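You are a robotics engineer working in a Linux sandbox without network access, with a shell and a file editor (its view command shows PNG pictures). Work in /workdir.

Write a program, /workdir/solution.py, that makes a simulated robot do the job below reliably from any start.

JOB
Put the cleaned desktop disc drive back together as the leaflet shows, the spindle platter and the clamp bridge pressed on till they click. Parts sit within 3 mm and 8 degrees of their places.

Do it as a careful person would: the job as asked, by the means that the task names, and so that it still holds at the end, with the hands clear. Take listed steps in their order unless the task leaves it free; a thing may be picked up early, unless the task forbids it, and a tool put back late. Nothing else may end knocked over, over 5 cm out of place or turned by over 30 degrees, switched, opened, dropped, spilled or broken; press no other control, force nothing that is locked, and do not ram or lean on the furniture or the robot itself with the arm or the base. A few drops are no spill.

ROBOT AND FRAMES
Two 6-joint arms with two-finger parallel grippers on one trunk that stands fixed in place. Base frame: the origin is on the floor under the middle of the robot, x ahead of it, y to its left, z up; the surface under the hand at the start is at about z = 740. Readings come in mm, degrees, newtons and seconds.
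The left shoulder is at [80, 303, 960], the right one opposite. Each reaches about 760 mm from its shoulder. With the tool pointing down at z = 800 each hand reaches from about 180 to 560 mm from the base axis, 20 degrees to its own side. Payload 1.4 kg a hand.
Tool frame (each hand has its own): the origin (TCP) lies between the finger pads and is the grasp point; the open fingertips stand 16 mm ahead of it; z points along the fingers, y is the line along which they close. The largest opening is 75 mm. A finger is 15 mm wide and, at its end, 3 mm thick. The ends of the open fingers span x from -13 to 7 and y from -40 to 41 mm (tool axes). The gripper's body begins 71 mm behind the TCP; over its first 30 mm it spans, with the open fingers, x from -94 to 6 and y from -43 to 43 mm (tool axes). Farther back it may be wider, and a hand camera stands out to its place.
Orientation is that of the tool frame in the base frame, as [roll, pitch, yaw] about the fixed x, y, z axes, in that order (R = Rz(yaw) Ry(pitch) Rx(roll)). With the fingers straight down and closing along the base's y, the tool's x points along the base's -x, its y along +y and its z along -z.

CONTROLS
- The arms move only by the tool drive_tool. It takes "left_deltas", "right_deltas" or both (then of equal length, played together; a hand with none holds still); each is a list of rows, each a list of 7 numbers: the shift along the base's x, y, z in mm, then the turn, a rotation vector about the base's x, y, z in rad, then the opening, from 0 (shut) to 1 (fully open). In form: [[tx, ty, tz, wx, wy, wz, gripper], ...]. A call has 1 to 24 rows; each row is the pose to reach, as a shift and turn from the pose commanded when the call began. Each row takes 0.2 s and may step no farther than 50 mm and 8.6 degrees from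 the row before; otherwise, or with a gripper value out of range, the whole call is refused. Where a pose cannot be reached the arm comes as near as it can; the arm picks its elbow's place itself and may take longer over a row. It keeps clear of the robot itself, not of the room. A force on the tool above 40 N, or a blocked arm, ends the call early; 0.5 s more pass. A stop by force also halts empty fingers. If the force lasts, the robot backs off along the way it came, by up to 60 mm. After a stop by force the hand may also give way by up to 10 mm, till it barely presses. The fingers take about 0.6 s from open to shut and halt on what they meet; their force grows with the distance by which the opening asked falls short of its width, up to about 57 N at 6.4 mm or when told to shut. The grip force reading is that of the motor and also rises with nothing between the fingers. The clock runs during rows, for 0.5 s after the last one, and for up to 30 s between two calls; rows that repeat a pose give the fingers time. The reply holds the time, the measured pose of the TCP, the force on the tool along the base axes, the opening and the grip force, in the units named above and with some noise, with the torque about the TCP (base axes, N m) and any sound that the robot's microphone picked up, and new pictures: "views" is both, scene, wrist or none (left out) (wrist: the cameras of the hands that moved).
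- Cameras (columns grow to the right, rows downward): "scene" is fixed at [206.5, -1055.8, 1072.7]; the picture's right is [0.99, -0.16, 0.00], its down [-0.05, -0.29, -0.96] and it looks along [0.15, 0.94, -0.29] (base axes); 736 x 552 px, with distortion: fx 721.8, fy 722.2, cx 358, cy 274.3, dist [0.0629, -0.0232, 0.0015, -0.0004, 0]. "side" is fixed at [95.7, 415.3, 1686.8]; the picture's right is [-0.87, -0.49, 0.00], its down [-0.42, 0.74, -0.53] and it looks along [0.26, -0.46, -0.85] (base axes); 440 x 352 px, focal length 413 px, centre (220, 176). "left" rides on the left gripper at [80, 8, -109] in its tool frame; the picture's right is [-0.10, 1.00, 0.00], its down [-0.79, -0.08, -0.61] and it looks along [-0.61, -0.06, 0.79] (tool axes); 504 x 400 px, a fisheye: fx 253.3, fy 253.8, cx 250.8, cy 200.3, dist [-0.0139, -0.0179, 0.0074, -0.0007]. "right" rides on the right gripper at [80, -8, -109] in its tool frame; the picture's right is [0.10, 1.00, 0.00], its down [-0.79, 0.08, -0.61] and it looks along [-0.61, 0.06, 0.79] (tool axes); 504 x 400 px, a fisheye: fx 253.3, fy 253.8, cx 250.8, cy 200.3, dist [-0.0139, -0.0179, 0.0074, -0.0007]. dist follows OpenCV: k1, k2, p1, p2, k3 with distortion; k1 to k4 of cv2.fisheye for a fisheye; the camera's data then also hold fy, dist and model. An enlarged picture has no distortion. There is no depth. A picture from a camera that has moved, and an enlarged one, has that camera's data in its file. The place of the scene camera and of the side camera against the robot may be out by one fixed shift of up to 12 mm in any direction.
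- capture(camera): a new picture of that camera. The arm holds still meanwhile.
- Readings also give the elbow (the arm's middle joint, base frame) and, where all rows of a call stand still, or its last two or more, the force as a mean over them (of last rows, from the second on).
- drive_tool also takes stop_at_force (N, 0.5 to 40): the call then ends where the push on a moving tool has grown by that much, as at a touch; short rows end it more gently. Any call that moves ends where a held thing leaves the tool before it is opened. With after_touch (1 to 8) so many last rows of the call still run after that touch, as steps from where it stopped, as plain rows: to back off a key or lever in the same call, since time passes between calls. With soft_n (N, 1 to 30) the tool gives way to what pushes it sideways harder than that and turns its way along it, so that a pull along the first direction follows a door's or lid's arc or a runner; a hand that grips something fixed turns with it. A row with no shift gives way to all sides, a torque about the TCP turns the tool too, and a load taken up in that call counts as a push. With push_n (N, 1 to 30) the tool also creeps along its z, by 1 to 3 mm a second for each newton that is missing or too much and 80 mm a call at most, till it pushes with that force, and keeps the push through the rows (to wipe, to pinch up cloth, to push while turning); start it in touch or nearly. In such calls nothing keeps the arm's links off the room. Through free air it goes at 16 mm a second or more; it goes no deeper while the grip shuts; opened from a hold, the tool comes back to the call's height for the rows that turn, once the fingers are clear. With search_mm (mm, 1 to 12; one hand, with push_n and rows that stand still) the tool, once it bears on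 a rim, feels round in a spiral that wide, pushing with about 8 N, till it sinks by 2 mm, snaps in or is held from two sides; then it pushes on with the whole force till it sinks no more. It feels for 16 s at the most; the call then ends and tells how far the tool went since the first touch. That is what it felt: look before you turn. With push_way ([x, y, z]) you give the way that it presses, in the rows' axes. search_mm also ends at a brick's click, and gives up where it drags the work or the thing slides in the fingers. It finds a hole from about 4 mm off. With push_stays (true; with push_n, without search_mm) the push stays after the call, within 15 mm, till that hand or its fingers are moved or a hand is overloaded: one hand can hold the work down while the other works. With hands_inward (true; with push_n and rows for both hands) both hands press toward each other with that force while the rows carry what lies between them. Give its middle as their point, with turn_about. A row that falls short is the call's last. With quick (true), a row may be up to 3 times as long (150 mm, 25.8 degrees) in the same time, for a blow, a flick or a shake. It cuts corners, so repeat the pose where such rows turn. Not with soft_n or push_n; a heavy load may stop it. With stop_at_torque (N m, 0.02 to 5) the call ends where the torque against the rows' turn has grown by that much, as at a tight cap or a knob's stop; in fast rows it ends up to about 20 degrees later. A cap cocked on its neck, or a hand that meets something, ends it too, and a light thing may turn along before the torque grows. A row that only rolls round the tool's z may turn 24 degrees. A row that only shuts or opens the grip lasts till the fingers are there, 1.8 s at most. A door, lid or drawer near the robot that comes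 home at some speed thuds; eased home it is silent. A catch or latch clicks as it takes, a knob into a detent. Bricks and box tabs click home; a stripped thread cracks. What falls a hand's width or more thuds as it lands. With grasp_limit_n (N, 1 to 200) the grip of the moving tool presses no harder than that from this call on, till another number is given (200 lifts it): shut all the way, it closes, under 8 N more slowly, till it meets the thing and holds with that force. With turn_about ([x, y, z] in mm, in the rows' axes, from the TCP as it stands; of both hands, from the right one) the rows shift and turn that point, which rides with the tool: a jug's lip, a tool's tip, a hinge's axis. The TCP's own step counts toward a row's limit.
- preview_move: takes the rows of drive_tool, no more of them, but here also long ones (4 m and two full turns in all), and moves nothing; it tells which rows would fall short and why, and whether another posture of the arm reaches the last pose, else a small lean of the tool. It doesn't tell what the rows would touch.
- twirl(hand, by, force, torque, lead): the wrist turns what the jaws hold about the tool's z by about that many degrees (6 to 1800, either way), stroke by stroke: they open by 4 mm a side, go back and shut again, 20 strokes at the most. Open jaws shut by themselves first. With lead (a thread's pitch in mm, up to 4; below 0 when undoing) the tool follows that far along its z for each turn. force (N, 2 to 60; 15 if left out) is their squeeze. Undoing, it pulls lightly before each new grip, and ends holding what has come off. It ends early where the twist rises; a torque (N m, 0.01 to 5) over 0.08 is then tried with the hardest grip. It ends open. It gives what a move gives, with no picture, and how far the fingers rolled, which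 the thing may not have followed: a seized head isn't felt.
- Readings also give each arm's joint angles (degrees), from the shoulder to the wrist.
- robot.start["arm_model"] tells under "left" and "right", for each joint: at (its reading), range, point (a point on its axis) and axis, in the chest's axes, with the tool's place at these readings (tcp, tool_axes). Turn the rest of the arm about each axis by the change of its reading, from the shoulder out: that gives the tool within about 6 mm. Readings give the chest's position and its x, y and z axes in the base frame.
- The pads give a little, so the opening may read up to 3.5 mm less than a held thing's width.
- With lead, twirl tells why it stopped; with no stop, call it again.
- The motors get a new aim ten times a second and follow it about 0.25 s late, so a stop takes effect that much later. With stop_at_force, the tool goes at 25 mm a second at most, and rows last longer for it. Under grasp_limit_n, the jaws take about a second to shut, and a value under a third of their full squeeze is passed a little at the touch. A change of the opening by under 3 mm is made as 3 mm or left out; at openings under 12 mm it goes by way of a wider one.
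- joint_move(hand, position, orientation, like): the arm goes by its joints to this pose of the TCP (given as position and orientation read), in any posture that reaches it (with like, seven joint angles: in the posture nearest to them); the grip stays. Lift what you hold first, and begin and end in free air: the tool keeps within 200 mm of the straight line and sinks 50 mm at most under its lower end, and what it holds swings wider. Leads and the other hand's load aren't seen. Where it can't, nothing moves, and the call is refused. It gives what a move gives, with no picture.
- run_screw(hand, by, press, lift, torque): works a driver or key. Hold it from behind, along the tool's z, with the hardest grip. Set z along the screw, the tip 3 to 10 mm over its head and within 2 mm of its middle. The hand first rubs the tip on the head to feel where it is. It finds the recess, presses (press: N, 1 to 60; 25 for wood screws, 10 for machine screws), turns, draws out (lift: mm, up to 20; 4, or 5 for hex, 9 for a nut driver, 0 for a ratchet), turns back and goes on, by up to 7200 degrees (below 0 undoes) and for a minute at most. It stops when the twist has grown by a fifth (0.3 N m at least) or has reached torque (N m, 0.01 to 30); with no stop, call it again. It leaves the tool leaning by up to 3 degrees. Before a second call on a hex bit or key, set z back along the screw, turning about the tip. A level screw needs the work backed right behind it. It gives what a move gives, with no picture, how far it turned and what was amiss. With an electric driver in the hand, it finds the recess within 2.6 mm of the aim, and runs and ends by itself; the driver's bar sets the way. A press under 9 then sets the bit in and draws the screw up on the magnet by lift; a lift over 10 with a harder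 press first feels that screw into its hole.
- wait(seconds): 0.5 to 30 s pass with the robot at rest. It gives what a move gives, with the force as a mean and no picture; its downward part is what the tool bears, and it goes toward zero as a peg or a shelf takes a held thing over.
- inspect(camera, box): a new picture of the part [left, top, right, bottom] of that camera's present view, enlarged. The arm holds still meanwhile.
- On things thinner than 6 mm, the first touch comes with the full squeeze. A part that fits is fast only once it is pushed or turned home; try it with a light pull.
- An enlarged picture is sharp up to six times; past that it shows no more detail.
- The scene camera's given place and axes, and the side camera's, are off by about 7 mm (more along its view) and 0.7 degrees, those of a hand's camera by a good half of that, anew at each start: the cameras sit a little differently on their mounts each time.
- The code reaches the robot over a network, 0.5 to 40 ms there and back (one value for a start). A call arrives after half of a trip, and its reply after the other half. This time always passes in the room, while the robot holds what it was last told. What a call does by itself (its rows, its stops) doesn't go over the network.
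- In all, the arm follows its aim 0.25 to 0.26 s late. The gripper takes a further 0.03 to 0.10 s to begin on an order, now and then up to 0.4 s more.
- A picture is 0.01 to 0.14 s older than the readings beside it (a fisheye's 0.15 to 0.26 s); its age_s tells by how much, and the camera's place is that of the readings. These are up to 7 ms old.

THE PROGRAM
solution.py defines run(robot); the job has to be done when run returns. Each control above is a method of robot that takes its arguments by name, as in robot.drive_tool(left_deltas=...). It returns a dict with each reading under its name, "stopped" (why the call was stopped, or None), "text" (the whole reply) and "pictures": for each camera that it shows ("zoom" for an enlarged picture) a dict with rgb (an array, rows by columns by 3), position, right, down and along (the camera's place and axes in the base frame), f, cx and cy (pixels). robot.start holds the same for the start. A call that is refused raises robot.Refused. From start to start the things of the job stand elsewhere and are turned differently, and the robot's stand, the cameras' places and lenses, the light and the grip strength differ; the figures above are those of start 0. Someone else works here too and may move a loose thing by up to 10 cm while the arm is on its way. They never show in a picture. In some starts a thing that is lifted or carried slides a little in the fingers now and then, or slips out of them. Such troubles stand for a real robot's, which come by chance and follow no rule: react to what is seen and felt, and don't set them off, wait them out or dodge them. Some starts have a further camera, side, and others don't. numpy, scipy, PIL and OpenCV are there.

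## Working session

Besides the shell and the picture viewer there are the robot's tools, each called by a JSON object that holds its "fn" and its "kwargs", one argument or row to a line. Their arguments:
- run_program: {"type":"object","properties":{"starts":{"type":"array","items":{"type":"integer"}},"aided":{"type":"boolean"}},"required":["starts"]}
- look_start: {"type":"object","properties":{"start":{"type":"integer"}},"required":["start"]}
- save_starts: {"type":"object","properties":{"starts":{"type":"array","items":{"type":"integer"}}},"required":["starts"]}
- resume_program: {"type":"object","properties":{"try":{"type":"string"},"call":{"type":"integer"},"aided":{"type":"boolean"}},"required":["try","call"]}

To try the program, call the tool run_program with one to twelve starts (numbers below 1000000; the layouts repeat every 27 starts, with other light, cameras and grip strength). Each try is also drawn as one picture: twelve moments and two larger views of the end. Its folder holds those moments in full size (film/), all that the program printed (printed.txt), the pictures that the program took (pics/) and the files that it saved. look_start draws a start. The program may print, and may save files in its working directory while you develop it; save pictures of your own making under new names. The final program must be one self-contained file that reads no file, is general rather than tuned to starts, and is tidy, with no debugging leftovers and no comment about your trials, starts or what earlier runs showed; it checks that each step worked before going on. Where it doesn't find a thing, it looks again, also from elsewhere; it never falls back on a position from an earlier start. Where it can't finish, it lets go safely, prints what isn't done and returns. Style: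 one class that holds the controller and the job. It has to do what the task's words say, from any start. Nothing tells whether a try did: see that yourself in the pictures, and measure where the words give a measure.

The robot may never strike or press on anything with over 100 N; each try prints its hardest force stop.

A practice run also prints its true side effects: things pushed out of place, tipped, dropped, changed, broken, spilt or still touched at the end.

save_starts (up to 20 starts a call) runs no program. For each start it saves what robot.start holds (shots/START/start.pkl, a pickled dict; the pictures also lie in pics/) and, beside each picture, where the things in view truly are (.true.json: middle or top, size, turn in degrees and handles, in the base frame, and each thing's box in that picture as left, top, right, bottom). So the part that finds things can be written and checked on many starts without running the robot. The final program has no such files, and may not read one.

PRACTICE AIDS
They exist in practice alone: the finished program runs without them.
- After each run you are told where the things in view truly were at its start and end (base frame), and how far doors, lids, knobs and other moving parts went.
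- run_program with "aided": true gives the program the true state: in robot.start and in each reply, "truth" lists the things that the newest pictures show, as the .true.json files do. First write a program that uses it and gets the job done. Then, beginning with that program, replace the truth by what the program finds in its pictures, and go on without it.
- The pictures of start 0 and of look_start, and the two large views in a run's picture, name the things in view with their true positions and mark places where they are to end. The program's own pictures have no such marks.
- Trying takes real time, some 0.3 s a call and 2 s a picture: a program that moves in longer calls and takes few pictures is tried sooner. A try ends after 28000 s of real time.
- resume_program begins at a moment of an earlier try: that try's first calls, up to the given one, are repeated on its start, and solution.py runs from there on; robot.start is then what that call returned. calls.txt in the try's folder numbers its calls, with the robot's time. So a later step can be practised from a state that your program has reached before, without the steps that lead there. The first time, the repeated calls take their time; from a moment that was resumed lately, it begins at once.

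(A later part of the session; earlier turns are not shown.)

```bash
cd /workdir && cat src/c_fit.py src/d_arm.py
```

```text
# ---------------------------------------------------------------- fitting models to pictures

DARK_LEVEL = 12
COLOUR_METRIC = 2.5 * np.eye(3) - 2.0 / 3


def view_of(picture):
    """An enlarged picture, which has no distortion, made ready for fitting."""
    image = picture['rgb'].astype(np.float32)
    return Record(image=image, smooth=cv2.GaussianBlur(image, (0, 0), 0.7), f=picture['f'],
                  centre=np.array([picture['cx'], picture['cy']]) - 0.5,
                  size=np.array(image.shape[1::-1]), slopes={})


def project(view, points):
    return view.f * points[..., :2] / np.maximum(points[..., 2:], 1) + view.centre


def rays_through(view, pixels):
    return unit(np.c_[(pixels - view.centre) / view.f, np.ones(len(pixels))])


def pixel_normals(view, place, points, tangents):
    pixels = project(view, apply(place, points))
    along = unit(project(view, apply(place, points + 0.1 * tangents)) - pixels)
    return pixels, np.c_[-along[:, 1], along[:, 0]]


def expected_edges(view, body, place, others, blur=1.0, gap=7.0, margin=0):
    """The edges of a model that should show, with the colour step across each."""
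    scale = np.linalg.norm(apply(place, body.centre)) / view.f
    points, tangents = outline(body, inverse(place)[:3, 3], gap * scale)
    pixels, normals = pixel_normals(view, place, points, tangents)
    seen = apply(place, points)
    index = np.flatnonzero(np.all((pixels > 3 - margin) & (pixels < view.size - 4 + margin), 1) & (seen[:, 2] > 20))
    pixels, normals, depth = pixels[index], normals[index], np.linalg.norm(seen[index], axis=1)
    sides = np.vstack([pixels + blur * normals, pixels - blur * normals, pixels])
    distance, colour, owner = cast([(body, place)] + others, rays_through(view, sides))
    distance, owner, colour = distance.reshape(3, -1) - depth, owner.reshape(3, -1), colour.reshape(3, -1, 3)
    step = colour[0] - colour[1]
    slack = (0.25 + 3.5 * blur * depth / view.f) * np.where(owner[:2] == 0, 6, 2)
    shown = (distance[2] > -0.15) & (distance[:2] > -slack).all(0)
    contrast = np.linalg.norm(step @ COLOUR_METRIC, axis=1)
    keep = np.flatnonzero(shown & (contrast > 0.03))
    return Record(index=index[keep], points=points[index[keep]], tangents=tangents[index[keep]],
                  pixels=pixels[keep], normals=normals[keep], step=step[keep],
                  weight=np.clip(contrast[keep] / 0.5, 0.2, 1), spacing=gap * scale, grain=body.grain / scale)


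def slopes_at(view, level):
    """Slopes of the log colour in a picture shrunk level times, padded with zeros."""
    if level not in view.slopes:
        small = cv2.resize(view.image, None, fx=1 / level, fy=1 / level, interpolation=cv2.INTER_AREA)
        small = np.log(cv2.GaussianBlur(small, (0, 0), 0.9) + DARK_LEVEL) @ COLOUR_METRIC.astype(np.float32)
        dy, dx = np.gradient(small, axis=(0, 1))
        view.slopes[level] = np.pad(np.concatenate([dx, dy], 2), ((1, 1), (1, 1), (0, 0)))
    return view.slopes[level]


def best_shift(view, edges, pixels, reach, level):
    """Score and shift at which edges expected at these pixels agree best with the picture."""
    slopes = slopes_at(view, level)
    wanted = unit(edges.step @ COLOUR_METRIC)
    wanted = np.c_[wanted * edges.normals[:, :1], wanted * edges.normals[:, 1:]].astype(np.float32)
    steps = np.arange(-int(reach / level) - 1, int(reach / level) + 2)
    cells = np.rint((pixels + 0.5) / level + 0.5).astype(int)
    columns = np.clip(cells[:, 0, None] + steps, 0, slopes.shape[1] - 1)
    rows = np.clip(cells[:, 1, None] + steps, 0, slopes.shape[0] - 1)
    patches = slopes.reshape(-1, 6).take(rows[:, :, None] * slopes.shape[1] + columns[:, None, :], axis=0)
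    agree = (patches.reshape(len(cells), -1, 6) @ wanted[:, :, None])[..., 0]
    score = edges.weight @ np.clip(agree / 0.1, -0.5, 1) / (edges.weight.sum() + 3)
    row, column = divmod(int(score.argmax()), len(steps))
    return score.max(), level * np.array([steps[column], steps[row]], float)


def edge_candidates(view, edges, pixels, normals, reach):
    """Offsets and merits of the edges that the picture shows along each normal."""
    offsets = np.arange(-reach - 2.0, reach + 2.1, 0.5)
    along = np.c_[normals[:, 1], -normals[:, 0]]
    profile = 0
    asides = np.linspace(-1, 1, 7 if edges.grain else 3) * max(1.2, 0.43 * edges.grain)
    for aside in asides:
        grid = ((pixels + aside * along)[:, None] + offsets[:, None] * normals[:, None]).astype(np.float32)
        profile = profile + cv2.remap(view.smooth, grid, None, cv2.INTER_CUBIC, borderMode=cv2.BORDER_REPLICATE)
    profile /= len(asides)
    strength = np.linalg.norm(profile[:, 2:] - profile[:, :-2], axis=2)
    before, middle, after = strength[:, 2:-4], strength[:, 3:-3], strength[:, 4:-2]
    step = (np.log(np.maximum(profile[:, 7:-1], 0) + DARK_LEVEL)
            - np.log(np.maximum(profile[:, 1:-7], 0) + DARK_LEVEL)) @ COLOUR_METRIC
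    size = np.linalg.norm(step, axis=2)
    likeness = (unit(step) * unit(edges.step @ COLOUR_METRIC)[:, None]).sum(2)
    trust = edges.weight[:, None] ** 2
    merit = size ** 2 / (size ** 2 + 0.12 ** 2) * (trust * np.clip(0.45 + 0.7 * likeness, 0, 1) + (1 - trust) * 0.8)
    merit *= (middle >= before) & (middle > after) & (middle > 1.5)
    vertex = 0.25 * (before - after) / np.minimum(before - 2 * middle + after, -1e-6)
    return offsets[4:-4] + np.clip(vertex, -0.5, 0.5), merit


def pixel_jacobian(view, place, points, normals):
    """How far a small step of the pose moves each point along its picture normal."""
    seen = apply(place, points)
    pull = np.c_[normals, -(normals * seen[:, :2]).sum(1) / seen[:, 2]] * (view.f / seen[:, 2:])
    pull = pull @ place[:3, :3]
    return np.c_[pull, np.cross(points, pull)]


def refine(view, body, place, prior, covariance, others, reach):
    """Pull a pose onto the picture's edges; gives the pose, its information and the match."""
    stiffness = np.linalg.inv(covariance)
    for reach in [r for r in (reach, reach / 2) if r > 3.5] + [3, 2]:
        edges = expected_edges(view, body, place, others, blur=max(1.0, reach / 5))
        if len(edges.points) < 8:
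            return None
        pixels, normals = edges.pixels, edges.normals
        offsets, merit = edge_candidates(view, edges, pixels, normals, reach)
        rows = np.arange(len(pixels))
        scale = view.f / np.linalg.norm(apply(place, body.centre))
        share = edges.weight * min(1.0, 60 / edges.weight.sum())
        for width in reach * np.array([0.6, 0.45, 0.35, 0.3]):
            moved = ((project(view, apply(place, edges.points)) - pixels) * normals).sum(1)
            miss = offsets - moved[:, None]
            belief = merit * np.exp(-0.5 * (miss / width) ** 2)
            chosen = belief.argmax(1)
            miss, belief = miss[rows, chosen], belief[rows, chosen]
            weight = share * belief / (belief + 0.25) / (0.3 ** 2 + (0.07 * scale) ** 2 + (0.4 * width) ** 2)
            jacobian = pixel_jacobian(view, place, edges.points, normals)
            information = jacobian.T @ (jacobian * weight[:, None])
            pull = jacobian.T @ (weight * miss)
            step = np.linalg.solve(information + stiffness, pull + stiffness @ step_between(place, prior))
            place = nudged(place, step)
    found = merit[rows, chosen] * np.exp(-0.5 * (miss / (0.9 + 0.08 * scale)) ** 2)
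    middle = edges.points.mean(0)
    sight = np.r_[middle - inverse(place)[:3, 3], 0, 0, 0]
    vague = 0.04 + 0.25 / scale + 0.04 * body.grain
    scatter = np.cov(edges.points.T)
    turns = vague ** 2 * np.linalg.inv((np.trace(scatter) + 0.1) * np.eye(3) - scatter) * 2 / 3
    bias = adjoint(pose(middle)) @ (spread(0.1, 0.15) + block_diag(np.zeros((3, 3)), turns)) @ adjoint(pose(middle)).T
    bias += np.outer(sight, sight) * vague ** 2 / np.trace(scatter)
    return Record(place=place, bias=bias, information=information, pull=pull - information @ step, edges=edges,
                  match=edges.weight @ np.minimum(found / 0.6, 1) / edges.weight.sum(),
                  support=edges.weight.sum(), miss=miss, weight=weight, normals=normals)


def rough_fits(view, body, prior, covariance, others):
    """Scored poses from a coarse search over the ways in which the prior may be wrong."""
    points = outline(body, inverse(prior)[:3, 3], body.radius / 10)[0]
    seen = apply(prior, points)
    points = points[(np.abs(project(view, seen) / view.size - 0.5) < 0.6).all(1) & (seen[:, 2] > 30)]
    if len(points) < 4:
        return []
    values, vectors = np.linalg.eigh(covariance)
    root = vectors * np.sqrt(np.maximum(values, 0))
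    motion = np.stack([pixel_jacobian(view, prior, points, np.tile(axis, (len(points), 1))) @ root
                       for axis in np.eye(2)], 1)
    slide = motion.mean(0)
    _, warps, ways = np.linalg.svd((motion - slide).reshape(-1, 6) / np.sqrt(len(points)), full_matrices=False)
    reach = 3 * np.linalg.norm(slide, 2)
    size = np.linalg.norm(project(view, apply(prior, points)).std(0))
    if reach < 4 and warps[0] < 1.5:
        return [Record(score=0, start=prior, reach=4)]
    for level in range(1, 9):
        counts = np.minimum(np.rint(0.8 * warps[:3] / level), 3).astype(int)
        if (reach < 13 * level and np.prod(2 * counts + 1) <= 9) or size < 9 * (level + 1):
            break
    reach = min(reach, 24 * level)
    edges = expected_edges(view, body, prior, others, 1.2 * level, max(5.0, size / 6), reach / 2)
    if len(edges.points) < 8:
        return []
    starts = []
    for guess in itertools.product(*(range(-n, n + 1) for n in counts)):
        guess = np.array(guess) * 2.5 * level / warps[:3]
        if guess @ guess < 9:
            place = nudged(prior, root @ (guess @ ways[:3]))
            pixels = project(view, apply(place, edges.points))
            middle = (pixels - edges.pixels).mean(0)
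            score, shift = best_shift(view, edges, pixels - middle, reach, level)
            start = shifted(place, np.r_[shift - middle, 0] * apply(place, edges.points)[:, 2].mean() / view.f)
            starts.append(Record(score=score - 0.004 * guess @ guess, start=start,
                                 reach=np.clip(2.5 * level + 1, 4, 14)))
    return sorted(starts, key=lambda start: -start.score)[:2]


def fit(view, body, prior, covariance, others=(), yaws=(0,)):
    """Find a model near a prior pose in the camera's frame, trying it at the given extra yaws."""
    others, starts = list(others), []
    for yaw in yaws:
        turn = np.kron(np.eye(2), pose(yaw=yaw)[:3, :3])
        guess = prior @ pose(yaw=yaw), turn.T @ covariance @ turn
        starts += [(start, guess) for start in rough_fits(view, body, *guess, others)]
    starts.sort(key=lambda entry: -entry[0].score)
    fits = [refine(view, body, start.start, *guess, others, start.reach)
            for start, guess in starts[:4] if start.score >= starts[0][0].score - 0.07]
    return max((f for f in fits if f), key=lambda f: f.match, default=None)


# ---------------------------------------------------------------- arms

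JOINTS = [0, 1, 3, 4, 5, 6]
# An arm's unknown errors: joint zeros, joint gains, sag, its base, play at the tool, the camera's mount.
ZEROS, GAINS, SAG, BASE, PLAY, MOUNT = (slice(a, b) for a, b in zip((0, 6, 12, 15, 21, 27), (6, 12, 15, 21, 27, 33)))
ARM_DOUBTS = np.r_[np.radians([0.8, 1.0, 1.0, 3.5, 2.5, 4.5]), np.radians([0.9] * 6), np.radians([0.5] * 3),
                   [5, 4, 4], np.radians([0.2] * 3), [1.5] * 3, np.radians([0.35] * 3), [4.5] * 3, np.radians([0.5] * 3)]
MIDDLE_POSTURE = np.radians([0, 40, 75, 55, 90, 0])
# Friction keeps a motor short of its aim by a share of the move, up to a limit; a link trails its motor by the slack.
LAG_SHARE, LAG_LIMIT = np.array([0.6, 0.83, 0.35, 0.2, 0.85, 0.8]), np.radians([0.2, 0.49, 0.2, 0.13, 0.22, 0.2])
STIFFNESS = np.array([75e3, 75e3, 68e3, 10e3, 10e3, 10e3])
SLACK = np.radians([0.147, 0, 0, 0, 0.045, 0])


def turns_about(axis, angles):
    """A stack of poses that turn about the x, y or z axis (0, 1, 2)."""
    poses = np.tile(np.eye(4), (*np.shape(angles), 1, 1))
    i, j = (axis + 1) % 3, (axis + 2) % 3
    poses[..., i, i] = poses[..., j, j] = np.cos(angles)
    poses[..., j, i], poses[..., i, j] = np.sin(angles), -np.sin(angles)
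    return poses


def links_of(description, chest):
    """Link lengths and joint limits from the robot's description of an arm."""
    base, shoulder, elbow, wrist, swing, roll = np.array(description['point'])[JOINTS] + chest
    at, axis = np.radians(description['at'])[JOINTS], np.array(description['axis'][5])
    centre = swing + axis * ((roll - swing) @ axis)
    forearm = wrist - elbow
    return Record(base=np.r_[base[:2], shoulder[2]], shoulder=np.linalg.norm((shoulder - base)[:2]),
                  upper=np.linalg.norm(elbow - shoulder), fore=np.linalg.norm(forearm),
                  bend=at[1] + at[2] - np.arccos(unit(forearm)[2]), wrist=np.linalg.norm(centre - wrist),
                  hand=np.array(description['tool_axes']) @ (description['tcp'] + chest - centre),
                  limits=np.radians(description['range'])[JOINTS])


def link_spans(links, joints):
    """The outward and upward spans of the upper arm, the forearm and the wrist."""
    slopes = np.cumsum(joints[..., 1:4], -1) - [0, links.bend, 0]
    lengths = [links.upper, links.fore, links.wrist]
    return np.sin(slopes) * lengths, np.cos(slopes) * lengths


def forward(links, joints):
    """Tool poses for joint angles, one or a stack of them."""
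    out, up = link_spans(links, joints)
    tool = (turns_about(1, joints[..., 1:4].sum(-1)) @ turns_about(0, np.pi / 2 - joints[..., 4])
            @ turns_about(2, -joints[..., 5]))
    tool[..., 0, 3], tool[..., 2, 3] = links.shoulder + out.sum(-1), up.sum(-1)
    return pose(links.base) @ turns_about(2, -joints[..., 0]) @ tool @ pose(links.hand)


def backward(links, tools):
    """Joint angles that come nearest to tool poses, and the reach in mm that is left over."""
    wrist = pose(-links.base) @ tools @ pose(-links.hand)
    swing = -np.arctan2(wrist[..., 1, 3], wrist[..., 0, 3])
    wrist = turns_about(2, swing) @ wrist
    pitch = np.arctan2(wrist[..., 0, 2], wrist[..., 2, 2]) % (2 * np.pi)
    out = wrist[..., 0, 3] - links.shoulder - links.wrist * np.sin(pitch)
    up = wrist[..., 2, 3] - links.wrist * np.cos(pitch)
    span = np.hypot(out, up)
    fold = np.arccos(np.clip((span ** 2 - links.upper ** 2 - links.fore ** 2) / (2 * links.upper * links.fore), -1, 1))
    lift = np.arctan2(out, up) - np.arctan2(links.fore * np.sin(fold), links.upper + links.fore * np.cos(fold))
    joints = np.stack([swing, lift, fold + links.bend, pitch - lift - fold - links.bend,
                       np.arccos(np.clip(-wrist[..., 1, 2], -1, 1)),
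                       -np.arctan2(wrist[..., 1, 0], wrist[..., 1, 1])], -1)
    return joints, links.upper + links.fore - span


def first_doubt(links, joints):
    """The covariance of an arm's errors: they turn the tool by degrees, yet hardly shift it where it starts."""
    mix = np.diag(ARM_DOUBTS)
    swings = forward(links, joints + np.diag(ARM_DOUBTS[ZEROS]) / 100) - forward(links, joints)
    mix[BASE][:3, ZEROS] = -100 * swings[:, :3, 3].T
    return mix @ mix.T


def joint_errors(arm, joints, errors):
    levers = np.cumsum(link_spans(arm.links, joints)[0][..., ::-1], -1)[..., ::-1] / 400
    offsets = errors[ZEROS] + errors[GAINS] * (joints - MIDDLE_POSTURE)
    offsets[..., 1:4] += errors[SAG] * levers
    return offsets


def base_error(arm, errors):
    return nudged(pose(arm.links.base), errors[BASE]) @ pose(-arm.links.base)


def tool_at(arm, joints, errors=None):
    """Where the tool truly is at these joint readings."""
    errors = arm.errors if errors is None else errors
    tool = forward(arm.links, joints + joint_errors(arm, joints, errors))
    return nudged(base_error(arm, errors) @ tool, errors[PLAY])


def joints_for(arm, tools):
    """The joint readings at which the tool truly has these poses, and the reach left over."""
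    true, spare = backward(arm.links, nudged(inverse(base_error(arm, arm.errors)) @ tools, -arm.errors[PLAY]))
    joints = true - joint_errors(arm, true, arm.errors)
    joints = true - joint_errors(arm, joints, arm.errors)
    return joints, np.minimum(spare, span_left(arm.links, joints))


def aims_along(arm, path):
    """The motor angles that take the links along a path, and the aims that take the motors there."""
    def strokes(angles, now):
        return angles - np.vstack([now, now, now, now, angles])[:len(angles)]

    motors = path + SLACK * np.tanh(strokes(path, arm.joints) / np.radians(0.04))
    moves, lag = strokes(motors, arm.motors), 0
    for _ in range(12):
        lag = LAG_LIMIT * np.tanh(LAG_SHARE * (moves + lag) / LAG_LIMIT)
    return motors, motors + lag


def follow(arm, motors):
    """Take note of new motor angles and of the slack that they take up."""
    arm.motors, arm.joints = motors, np.clip(arm.joints, motors - SLACK, motors + SLACK)


def joint_travel(first, second):
    return np.degrees(np.abs(first - second)) @ [1, 1, 1, 0.5, 0.4, 0.4]


def span_left(links, joints):
    fold = np.maximum(joints[..., 2] - links.bend, 0)
    return links.upper + links.fore - np.hypot(links.upper + links.fore * np.cos(fold), links.fore * np.sin(fold))


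def posture_cost(arm, tools):
    """How awkward these tool poses are for an arm; infinite where it cannot hold them."""
    joints, spare = joints_for(arm, tools)
    both = np.stack([joints, joints + joint_errors(arm, joints, arm.errors)])
    margin = np.degrees(np.minimum(both - arm.links.limits[:, 0], arm.links.limits[:, 1] - both)).min(0)
    margin[..., 2] = np.inf
    across = -arm.side * tools[..., 1, 3]
    cost = ((np.maximum(0, 1 - margin / 20) ** 2).sum(-1) * 2 + np.maximum(0, 1 - spare / 35) ** 2 * 2
            + 0.15 * joints[..., 5] ** 2 + 1.0 * (joints[..., 4] - np.pi / 2) ** 2
            + np.maximum(0, across / 100) ** 2 * 0.5)
    return np.where((margin.min(-1) > 4) & (spare > 3) & (across < 170), cost, np.inf)


def fisheye_pixels(lens, points):
    across = np.hypot(points[:, 0], points[:, 1]) + 1e-9
    angle = np.minimum(np.arctan2(across, points[:, 2]), 1.4)
    bent = angle * np.polyval([*lens['dist'][::-1], 1], angle ** 2)
    return points[:, :2] * (bent / across)[:, None] * [lens['f'], lens['fy']] + [lens['cx'], lens['cy']]


def fisheye_rays(lens, step):
    """The directions of a coarse grid of a wide picture's pixels."""
    rows, columns = np.mgrid[step / 2:len(lens['rgb']):step, step / 2:len(lens['rgb'][0]):step]
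    x, y = (columns - lens['cx']) / lens['f'], (rows - lens['cy']) / lens['fy']
    bent = np.hypot(x, y) + 1e-9
    angle = bent / np.polyval([*lens['dist'][::-1], 1], bent ** 2)
    return np.dstack([x / bent * np.sin(angle), y / bent * np.sin(angle), np.cos(angle)])


def camera_place(picture):
    axes = np.c_[picture['right'], picture['down'], picture['along']]
    return pose(picture['position'], Rotation.from_matrix(axes).as_matrix())


def read_tool(reply, hand):
    axes = Rotation.from_euler('xyz', reply[hand + '_orientation'], degrees=True).as_matrix()
    return pose(reply[hand + '_position'], axes)


def adjoint(matrix):
    """Turns a small step given in a pose's own axes into the same step in the outer frame."""
    axes = matrix[:3, :3]
    return np.block([[axes, np.cross(matrix[:3, 3], axes.T).T], [np.zeros((3, 3)), axes]])
```

```bash
cd /workdir && cat src/e_space.py src/e_spot.py src/f_core.py
```

```text
# ---------------------------------------------------------------- room for the gripper

TIGHT, ROOMY, WIDE = 1.5, 5.0, 13.0
FINGER_GAP, HOVER = 4.5, 32.0
TILTS = (-10, 0, 10, 20, 28, 35, 41, 46, 50)
DOWNWARD = pose(axes=np.diag([-1.0, 1.0, -1.0]))


def reliefs_of(body):
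    """Height maps of a model with 1 mm cells, widened by each of the three margins."""
    corner = np.floor(body.low[:2]) - WIDE - 2
    x, y = np.mgrid[corner[0]:body.high[0] + WIDE + 3, corner[1]:body.high[1] + WIDE + 3]
    rays = unit(np.c_[x.ravel(), y.ravel(), np.full(x.size, -1e5)])
    drops = np.concatenate([cast_on_model(body, np.array([0, 0, 1e5]), part)[0] * -part[:, 2]
                            for part in np.array_split(rays, len(rays) // 2000 + 1)])
    heights = np.maximum(1e5 - drops, -1e3).reshape(x.shape).astype(np.float32)
    return Record(corner=corner, maps={margin: cv2.dilate(heights, round_mask(margin)) for margin in (TIGHT, ROOMY, WIDE)})


def round_mask(radius):
    steps = np.arange(-int(radius), int(radius) + 1)
    return (np.hypot(steps, steps[:, None]) <= radius).astype(np.uint8)


def cell_values(grid, cells):
    cells = np.rint(cells).astype(int)
    return grid[np.clip(cells[..., 0], 0, grid.shape[0] - 1), np.clip(cells[..., 1], 0, grid.shape[1] - 1)]


def gaps_over(reliefs, place, points, margin):
    """How far points are above a part that stands at this place."""
    local = apply(inverse(place), points)
    return local[..., 2] - cell_values(reliefs.maps[margin], local[..., :2] - reliefs.corner)


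@functools.lru_cache(maxsize=None)
def gripper_points(opening):
    """Points on the underside of the gripper and its camera, in the tool's frame."""
    points = []
    for z in np.r_[15.5:-12:-3, -16:-51:-6]:
        back = np.interp(-z, [-16, 30, 50], [-6, -52, -94])
        thick = np.interp(-z, [-16, 10, 30, 50], [2.9, 7.4, 15.4, 21])
        for x in np.linspace(back, 6, 4 if z > 15 else 3):
            points += [(x, side * (opening / 2 + t), z) for side in (-1, 1) for t in (0, thick)]
    points += [(x, y, -53) for x in np.linspace(-96, 8, 8) for y in np.linspace(-60, 60, 9)]
    points += [(80 + 0.79 * v - 0.61 * w, u, -109 + 0.61 * v + 0.79 * w)
               for u in np.linspace(-32, 32, 5) for v in (-22, 0, 22) for w in (-24, 0)]
    return np.array(points)


def tool_for_grip(grip, yaw, tilt):
    """The tool's pose on a part, leaning by tilt degrees about the closing line."""
    sine, cosine = np.sin(np.radians(tilt)), np.cos(np.radians(tilt))
    corner = 6.5 * np.sign(tilt) * (1 - max(0, 1 - abs(tilt) / 45) / cosine)
    ahead = corner * cosine - 16 * sine
    below = 16 * cosine + 6.5 * abs(sine) - 0.8 * abs(sine * cosine)
    return pose(grip.point, yaw=yaw) @ pose((ahead, 0, below), rotation([0, -np.radians(tilt), 0])) @ DOWNWARD


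def grasps_of(kind):
    """All grasps of a kind of part, and the families of those that hold it in the same way."""
    grasps, families = [], {}
    for number, grip in enumerate(kind.grips):
        opening = min(75.0, grip.width + 2 * FINGER_GAP)
        points = np.vstack([gripper_points(opening), gripper_points(grip.width + 4)[:60]])
        for tilt, turn in itertools.product(TILTS, range(0, 360, 180 if kind.turns else 12)):
            tool = tool_for_grip(grip, grip.across + 90 + turn, tilt)
            if gaps_over(kind.reliefs, np.eye(4), apply(tool, gripper_points(opening)), TIGHT).min() > 0:
                families.setdefault((number, tilt, turn if kind.turns else 0), []).append(len(grasps))
                closing = np.r_[tool[:3, 1], 0, 0, 0]
                grasps.append(Record(tool=tool, points=apply(tool, points), tilt=tilt, width=grip.width,
                                     upset=spread(0.5, (1, 1, 2)) + 2 * np.outer(closing, closing),
                                     level=grip.point[2], opening=opening, cost=grip.cost + ((tilt - 5) / 35) ** 2))
    return grasps, [np.array(family) for family in families.values()]


def holds(kind, costs):
    """The least of the grasps' costs in each family."""
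    return np.minimum.reduceat(costs, [family[0] for family in kind.families], axis=-1)


def squashed(thing, width):
    """The model of a held thing, flattened between the fingers if it is soft."""
    body, across = thing.kind.body, thing.pose[1, :3]
    if thing.kind.pinch > 5:
        return body
    stretch = np.eye(3) - np.clip(1.03 - 1.07 * width / np.ptp(body.points[:, 0]), 0, 0.3) * np.outer(across, across)
    return Record(**{**vars(body), 'stretch': stretch, 'shrink': np.linalg.inv(stretch)})


def levelled(place, height):
    """The pose stood upright at a height."""
    return pose((*place[:2, 3], height), yaw=yaw_of(place))


def thinned(tools, shift=33, turn=6.5):
    """Few enough of a path's poses to drive it at a good pace."""
    kept = [tools[0]]
    for tool, ahead in zip(tools[1:], tools[2:]):
        step = step_between(kept[-1], ahead)
        if np.linalg.norm(step[:3]) > shift or np.degrees(np.linalg.norm(step[3:])) > turn:
            kept.append(tool)
    return kept + [tools[-1]]


def paced(tools, shift, turn):
    """The poses after the first, filled in so that no step is longer than shift mm or turn degrees."""
    path = []
    for first, second in zip(tools, tools[1:]):
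        run, spin = second[:3, 3] - first[:3, 3], rotation_vector(second[:3, :3] @ first[:3, :3].T)
        count = int(max(np.linalg.norm(run) / shift, np.degrees(np.linalg.norm(spin)) / turn)) + 1
        path += [pose(first[:3, 3] + run * share, rotation(spin * share) @ first[:3, :3])
                 for share in np.arange(1, count + 1) / count]
    return path


# ---------------------------------------------------------------- spotting parts in a wide picture

BENCH_LOW, BENCH_HIGH = np.array([170.0, -690.0]), np.array([840.0, 690.0])
TABLE, LIGHT, BLACKISH, REDDISH = range(4)
# Hues, as blue over red and green over both, with their classes: table, grey, red, orange, yellow, green, blue.
HUES = np.array([(0.5, 0.05, TABLE), (0.08, 0.02, LIGHT), (-0.3, -0.22, REDDISH), (-0.9, -0.42, REDDISH),
                 (-0.6, 0.0, 4), (-1.2, 0.14, 4), (-0.6, 0.24, 5), (-1.2, 0.5, 5), (0.25, 0.35, 6), (1.0, 0.02, 7)])


def colour_classes(logs, darkest_grey, lightest_black):
    """One layer for each class of colour, from log colours that are balanced on the table."""
    red, green, blue = np.moveaxis(logs, -1, 0)[..., None]
    distance = (blue - red - HUES[:, 0]) ** 2 + 3 * (green - (red + blue) / 2 - HUES[:, 1]) ** 2
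    layers = HUES[distance.argmin(-1), 2:] == np.arange(8)
    layers[..., BLACKISH] = (logs.mean(-1) < lightest_black) & (layers[..., LIGHT] | layers[..., TABLE])
    layers[..., :BLACKISH] &= logs.mean(-1, keepdims=True) > darkest_grey
    return layers


def classify(rgb):
    """The classes of colour in a wide picture, after evening out its light on the table."""
    image = cv2.GaussianBlur(rgb.astype(np.float32), (0, 0), 0.7)
    bluish = (image[..., 2] > 1.2 * image[..., 0] + 5) & (image[..., 2] > image[..., 1])
    if bluish.any():
        image *= TABLE_BLUE / np.median(image[bluish], axis=0)
    logs = np.log(image + DARK_LEVEL)
    table = colour_classes(logs, 4.2, 0)[..., TABLE:TABLE + 1].astype(np.float32)
    excess = table * (logs - np.log(np.add(TABLE_BLUE, DARK_LEVEL))).astype(np.float32)
    light = cv2.GaussianBlur(excess, (0, 0), 16) / (cv2.GaussianBlur(table, (0, 0), 16)[..., None] + 0.03)
    return colour_classes(logs - light, 4.3, 4.6)


def bench_points(cell, height):
    x, y = np.mgrid[BENCH_LOW[0]:BENCH_HIGH[0]:cell, BENCH_LOW[1]:BENCH_HIGH[1]:cell]
    return np.dstack([x, y, np.full(x.shape, height)])


def from_above(layers, lens, camera, points):
    """A wide picture's layers at a grid of points; empty where the view is too flat."""
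    pixels = fisheye_pixels(lens, apply(inverse(camera), points.reshape(-1, 3))).reshape(*points.shape[:2], 2)
    pixels[unit(points - camera[:3, 3])[..., 2] > -0.47] = -9
    return cv2.remap(layers.astype(np.float32), (pixels - 0.5).astype(np.float32), None, cv2.INTER_LINEAR)


def stencils_of(scene, cell, yaws):
    """For each yaw, where each class of colour lies on and around some models seen from above."""
    half = int((scene[0][0].radius + 12) / cell)
    x, y = np.mgrid[-half:half + 1, -half:half + 1] * cell
    rays, stencils = unit(np.c_[x.ravel(), y.ravel(), np.full(x.size, -1e4)]), []
    for yaw in yaws:
        _, logs, owner = cast([(body, pose((0, 0, -1e4), yaw=yaw) @ place) for body, place in scene], rays)
        image = cv2.GaussianBlur(np.exp(logs).reshape(*x.shape, 3), (0, 0), 2.6 / cell)
        layers = colour_classes(np.log(image), 4.65, 4.65)
        outside = ndimage.distance_transform_edt(~ndimage.binary_fill_holes(owner.reshape(x.shape) >= 0))
        layers[..., TABLE] = (outside > 1.5) & (outside < 4.5)
        stencils.append(cv2.GaussianBlur(layers.astype(np.float32), (0, 0), 0.7) ** 2 * layers)
    return stencils


def likeness(layers, stencil):
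    """How well a stencil's colours are all found, around each cell of the layers."""
    areas = stencil.sum((0, 1))
    shares = np.sqrt(areas) * (areas > max(2.5, 0.015 * areas.sum()))
    total = 0
    for layer in np.flatnonzero(shares):
        found = cv2.filter2D(layers[..., layer], -1, stencil[..., layer] / areas[layer], borderType=cv2.BORDER_CONSTANT)
        total = total + shares[layer] / shares.sum() * np.log(0.05 + 0.95 * np.maximum(found, 0))
    return np.exp(total)


def spot(layers, lens, camera, kind, scene):
    """Scored places at which a wide picture may show a kind of part; scene holds it and what sits on it."""
    cell, rest = np.clip(kind.body.radius / 14, 1.5, 5), TABLE_Z + kind.rest
    points = bench_points(cell, rest + 0.6 * kind.body.high[2])
    above = from_above(layers, lens, camera, points)
    yaws = range(0, 360 // len(kind.turns), 15) if kind.turns else [0]
    scores = np.array([likeness(above, stencil) for stencil in stencils_of(scene, cell, yaws)])
    best = scores.max(0)
    peaks = np.argwhere((best > 0.5) & (best == ndimage.maximum_filter(best, int(1.5 * kind.body.radius / cell))))
    return [Record(kind=kind, score=best[i, j], place=pose((*points[i, j, :2], rest), yaw=yaws[scores[:, i, j].argmax()]))
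            for i, j in peaks]


# ---------------------------------------------------------------- the controller

UP = np.array([0.0, 0.0, 1.0])
ON_TABLE = spread((2, 2, 0.3), (0.3, 0.3, 2))
SLID = spread(2.5, 5)
ANYWHERE = spread((500, 500, 0), (0, 0, 90))
MAP_CELL = 4
# Where a part is aimed, try by try, in mm outwards from the arm and across.
FEELERS = np.array([(0, 0, 0), (0, 0, 0), (-1.4, 0, 0), (0, 1.4, 0), (0, -1.4, 0), (1.4, 0, 0), (-2.2, 1.4, 0), (-2.2, -1.4, 0)])
EXTRA_MOVE, FAIR_OUTLOOK = 2, 12
# The tool's x, z and tilt for a view of the bench, and the x that is then in the middle of it.
NEAR_VIEW, FAR_VIEW = (345, 950, 0, 340), (490, 975, 26, 620)


class Thing(Record):
    __eq__, __ne__, __hash__ = object.__eq__, object.__ne__, object.__hash__


class Setback(Exception):
    """A step did not go as it should."""


class DriveAssembly:
    """Finds the parts, keeps an estimate of them and of the arms' errors, and builds the drive."""

    def __init__(self, robot):
        self.robot, self.reply = robot, robot.start
        self.kinds = {kind.name: kind for kind in drive_parts()}
        for kind in self.kinds.values():
            kind.reliefs = reliefs_of(kind.body)
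            kind.grasps, kind.families = grasps_of(kind)
        self.doubt = np.zeros((0, 0))
        self.arms = [self.new_arm('left', 1), self.new_arm('right', -1)]
        self.things = [self.new_thing(kind) for kind in self.kinds.values() for _ in kind.seats or 'a']
        self.chassis = self.things[0]
        bases = {thing.kind.name: thing for thing in self.things}
        self.steps = [Record(kind=kind, base=bases[kind.base], seat=seat, part=None)
                      for kind in self.kinds.values() for seat in kind.seats]
        self.random = np.random.default_rng(0)
        self.shots, self.sited, self.clicked = [], False, False
        self.bare = np.zeros(bench_points(MAP_CELL, 0).shape[:2], bool)
        self.tall = np.zeros(self.bare.shape)
        self.rehearse()

    # ------------------------------------------------------------ the estimate

    def new_block(self, covariance):
        self.doubt = block_diag(self.doubt, covariance)
        return np.arange(len(self.doubt) - len(covariance), len(self.doubt))

    def new_arm(self, hand, side):
        start = self.robot.start
        links = links_of(start['arm_model'][hand], np.array(start['chest position']))
        tool, lens = read_tool(start, hand), start['pictures'][hand]
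        joints = backward(links, tool)[0]
        return Record(hand=hand, side=side, links=links, lens=lens, mount=inverse(tool) @ camera_place(lens),
                      errors=np.zeros(len(ARM_DOUBTS)), block=self.new_block(first_doubt(links, joints)),
                      joints=joints, motors=joints, aim=joints, looked_from=joints, opening=75.0,
                      width=start[hand + '_grip_width'], load=None, hold=None)

    def new_thing(self, kind):
        return Thing(kind=kind, body=kind.body, pose=np.eye(4), holder=None, block=self.new_block(ANYWHERE), step=None,
                     lost=True, match=0)

    def present(self, *but):
        """The things whose places are known, apart from these and what rides on them."""
        def counts(item):
            return not isinstance(item, Thing) or not item.lost and item not in but and counts(item.holder)
        return [thing for thing in self.things if counts(thing)]

    def reset(self, thing, holder, place, covariance):
        """Start a thing's estimate afresh at a place in the base frame, riding on holder."""
        thing.holder, thing.pose = holder, inverse(self.where(holder)) @ place
        self.doubt[thing.block, :] = self.doubt[:, thing.block] = 0
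        self.loosen(thing, covariance)

    def attach(self, thing, holder):
        """Let a thing ride on another holder from now on, keeping what is known of its place."""
        place = self.where(thing)
        change = adjoint(inverse(place)) @ (self.influence(thing) - self.influence(holder))
        thing.holder, thing.pose = holder, inverse(self.where(holder)) @ place
        self.doubt[thing.block, :] = change @ self.doubt
        self.doubt[:, thing.block] = self.doubt @ change.T

    def loosen(self, thing, covariance):
        count = 6 if thing.kind.turns else 5
        self.doubt[np.ix_(thing.block[:count], thing.block[:count])] += covariance[:count, :count]

    def where(self, item):
        """The pose of an arm's tool or of a thing in the base frame."""
        if item is None:
            return np.eye(4)
        if hasattr(item, 'hand'):
            return tool_at(item, item.joints)
        return self.where(item.holder) @ item.pose

    def camera(self, arm, joints=None):
        return nudged(tool_at(arm, arm.joints if joints is None else joints) @ arm.mount, arm.errors[MOUNT])

    def influence(self, item):
        """How each number of the estimate moves an item, as steps in the base frame."""
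        steps = np.zeros((6, len(self.doubt)))
        if hasattr(item, 'hand'):
            tool = self.where(item)
            changed = [tool_at(item, item.joints, item.errors + 1e-4 * way) for way in np.eye(len(item.errors))]
            steps[:, item.block] = adjoint(tool) @ np.array([step_between(tool, c) for c in changed]).T / 1e-4
        elif item is not None:
            steps = self.influence(item.holder)
            steps[:, item.block] += adjoint(self.where(item))
        return steps

    def sighting(self, arm, item):
        """An item's pose in an arm's camera, and how each number of the estimate changes it."""
        camera, place = self.camera(arm), self.where(item)
        steps = self.influence(item) - self.influence(arm)
        steps[:, arm.block[MOUNT]] -= adjoint(camera)
        return inverse(camera) @ place, adjoint(inverse(place)) @ steps

    def surprise(self, arm, item, found):
        """By how many standard deviations a fit differs from what was expected."""
        expected, slope = self.sighting(arm, item)
        information = found.information + 1e-4 * np.eye(6)
        miss = step_between(expected, found.place) + np.linalg.solve(information, found.pull)
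        return np.sqrt(miss @ np.linalg.solve(slope @ self.doubt @ slope.T + found.bias + np.linalg.inv(information), miss))

    def absorb(self, arm, item, found):
        """Correct the estimate by a fit (an iterated Kalman step)."""
        damping = np.linalg.inv(np.eye(6) + found.information @ found.bias)
        information, pull = damping @ found.information, damping @ found.pull
        done = np.zeros(len(self.doubt))
        for last in (False, True):
            expected, slope = self.sighting(arm, item)
            gain = self.doubt @ slope.T @ np.linalg.inv(np.eye(6) + information @ slope @ self.doubt @ slope.T)
            step = gain @ (information @ (step_between(expected, found.place) + slope @ done) + pull) - done
            if last:
                self.doubt -= gain @ information @ slope @ self.doubt
            carry = self.correct(step)
            done, self.doubt = carry @ (done + step), carry @ (self.doubt + self.doubt.T) @ carry.T / 2

    def correct(self, step):
        """Shift the estimate by a step; gives the matrix that carries errors over into the things' new axes."""
        carry = np.eye(len(step))
        for arm in self.arms:
            arm.errors += step[arm.block]
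        for thing in self.things:
            change = nudged(np.eye(4), step[thing.block])
            thing.pose = thing.pose @ change
            carry[np.ix_(thing.block, thing.block)] = adjoint(inverse(change))
        return carry

    def forget_play(self, arm):
        """The play in an arm is another after each move."""
        travel = joint_travel(arm.joints, arm.looked_from)
        keep = np.exp(-travel / 40) * (1 - 0.02 * min(1.0, travel))
        play = arm.block[PLAY]
        arm.errors[PLAY] *= keep
        self.doubt[play, :] *= keep
        self.doubt[:, play] *= keep
        self.doubt[play, play] += (1 - keep ** 2) * ARM_DOUBTS[PLAY] ** 2
        arm.looked_from = arm.joints

    # ------------------------------------------------------------ looking

    def zoom(self, arm, box):
        picture = self.robot.inspect(camera=arm.hand, box=[int(v) for v in box])['pictures']['zoom']
        follow(arm, backward(arm.links, camera_place(picture) @ inverse(arm.mount))[0])
        self.forget_play(arm)
        return view_of(picture)

    def zoom_on(self, arm, points, border=8):
        """An enlarged picture that shows these points of the base frame."""
        size = np.array(arm.lens['rgb'].shape[1::-1])
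        pixels = np.clip(fisheye_pixels(arm.lens, apply(inverse(self.camera(arm)), points)), 0, size)
        half = np.clip(np.ptp(pixels, axis=0).max() / 2 + border, 32, 125)
        middle = np.clip((pixels.min(0) + pixels.max(0)) / 2, half, size - half)
        return self.zoom(arm, np.r_[middle - half, middle + half])

    def scene_for(self, arm, but):
        """Everything known, apart from one item, as models in an arm's camera."""
        back = inverse(self.camera(arm))
        scene = [(thing.body, back @ self.where(thing)) for thing in self.present() if thing is not but]
        return scene + [(gripper_model(arm.width), back @ self.where(arm))] * (but is not arm)

    def fit_item(self, arm, view, item, extra=0, yaws=(0,)):
        """Fit an item's model to a picture; None if it does not show there."""
        body = gripper_model(arm.width) if item is arm else item.body
        expected, slope = self.sighting(arm, item)
        covariance = 1.5 * slope @ self.doubt @ slope.T + spread(0.7, 0.5) + extra
        found = fit(view, body, expected, covariance, self.scene_for(arm, item), yaws)
        return found if found and found.match > (0.72 if item is arm else item.kind.match) else None

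    def measure(self, arm, view, thing, upset):
        """Correct the estimate by what a picture shows of a thing that may have been upset by so much."""
        found = self.fit_item(arm, view, thing, upset)
        if found:
            if self.surprise(arm, thing, found) > 4.5:
                self.loosen(thing, upset)
            self.absorb(arm, thing, found)
        return bool(found)

    def look(self, arm, thing, upset=ON_TABLE, focus=None):
        """Take a close look at a thing, or at the given points of it; tells whether it showed."""
        self.forget_play(arm)
        expected, slope = self.sighting(arm, thing)
        unsure = np.sqrt(np.linalg.eigvalsh((slope @ self.doubt @ slope.T + upset)[:3, :3])[-1])
        points = apply(self.where(thing), thing.kind.body.points) if focus is None else focus
        view = self.zoom_on(arm, points, 6 + 2 * unsure / np.linalg.norm(expected[:3, 3]) * arm.lens['f'])
        return self.measure(arm, view, thing, upset)

    def look_at_fingers(self, arm):
        tips = apply(self.where(arm), [(0, side * (arm.width / 2 + 8), z) for side in (-1, 1) for z in (16, -25)])
        found = self.fit_item(arm, self.zoom_on(arm, tips, 15), arm)
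        if found:
            self.absorb(arm, arm, found)
        return bool(found)
```

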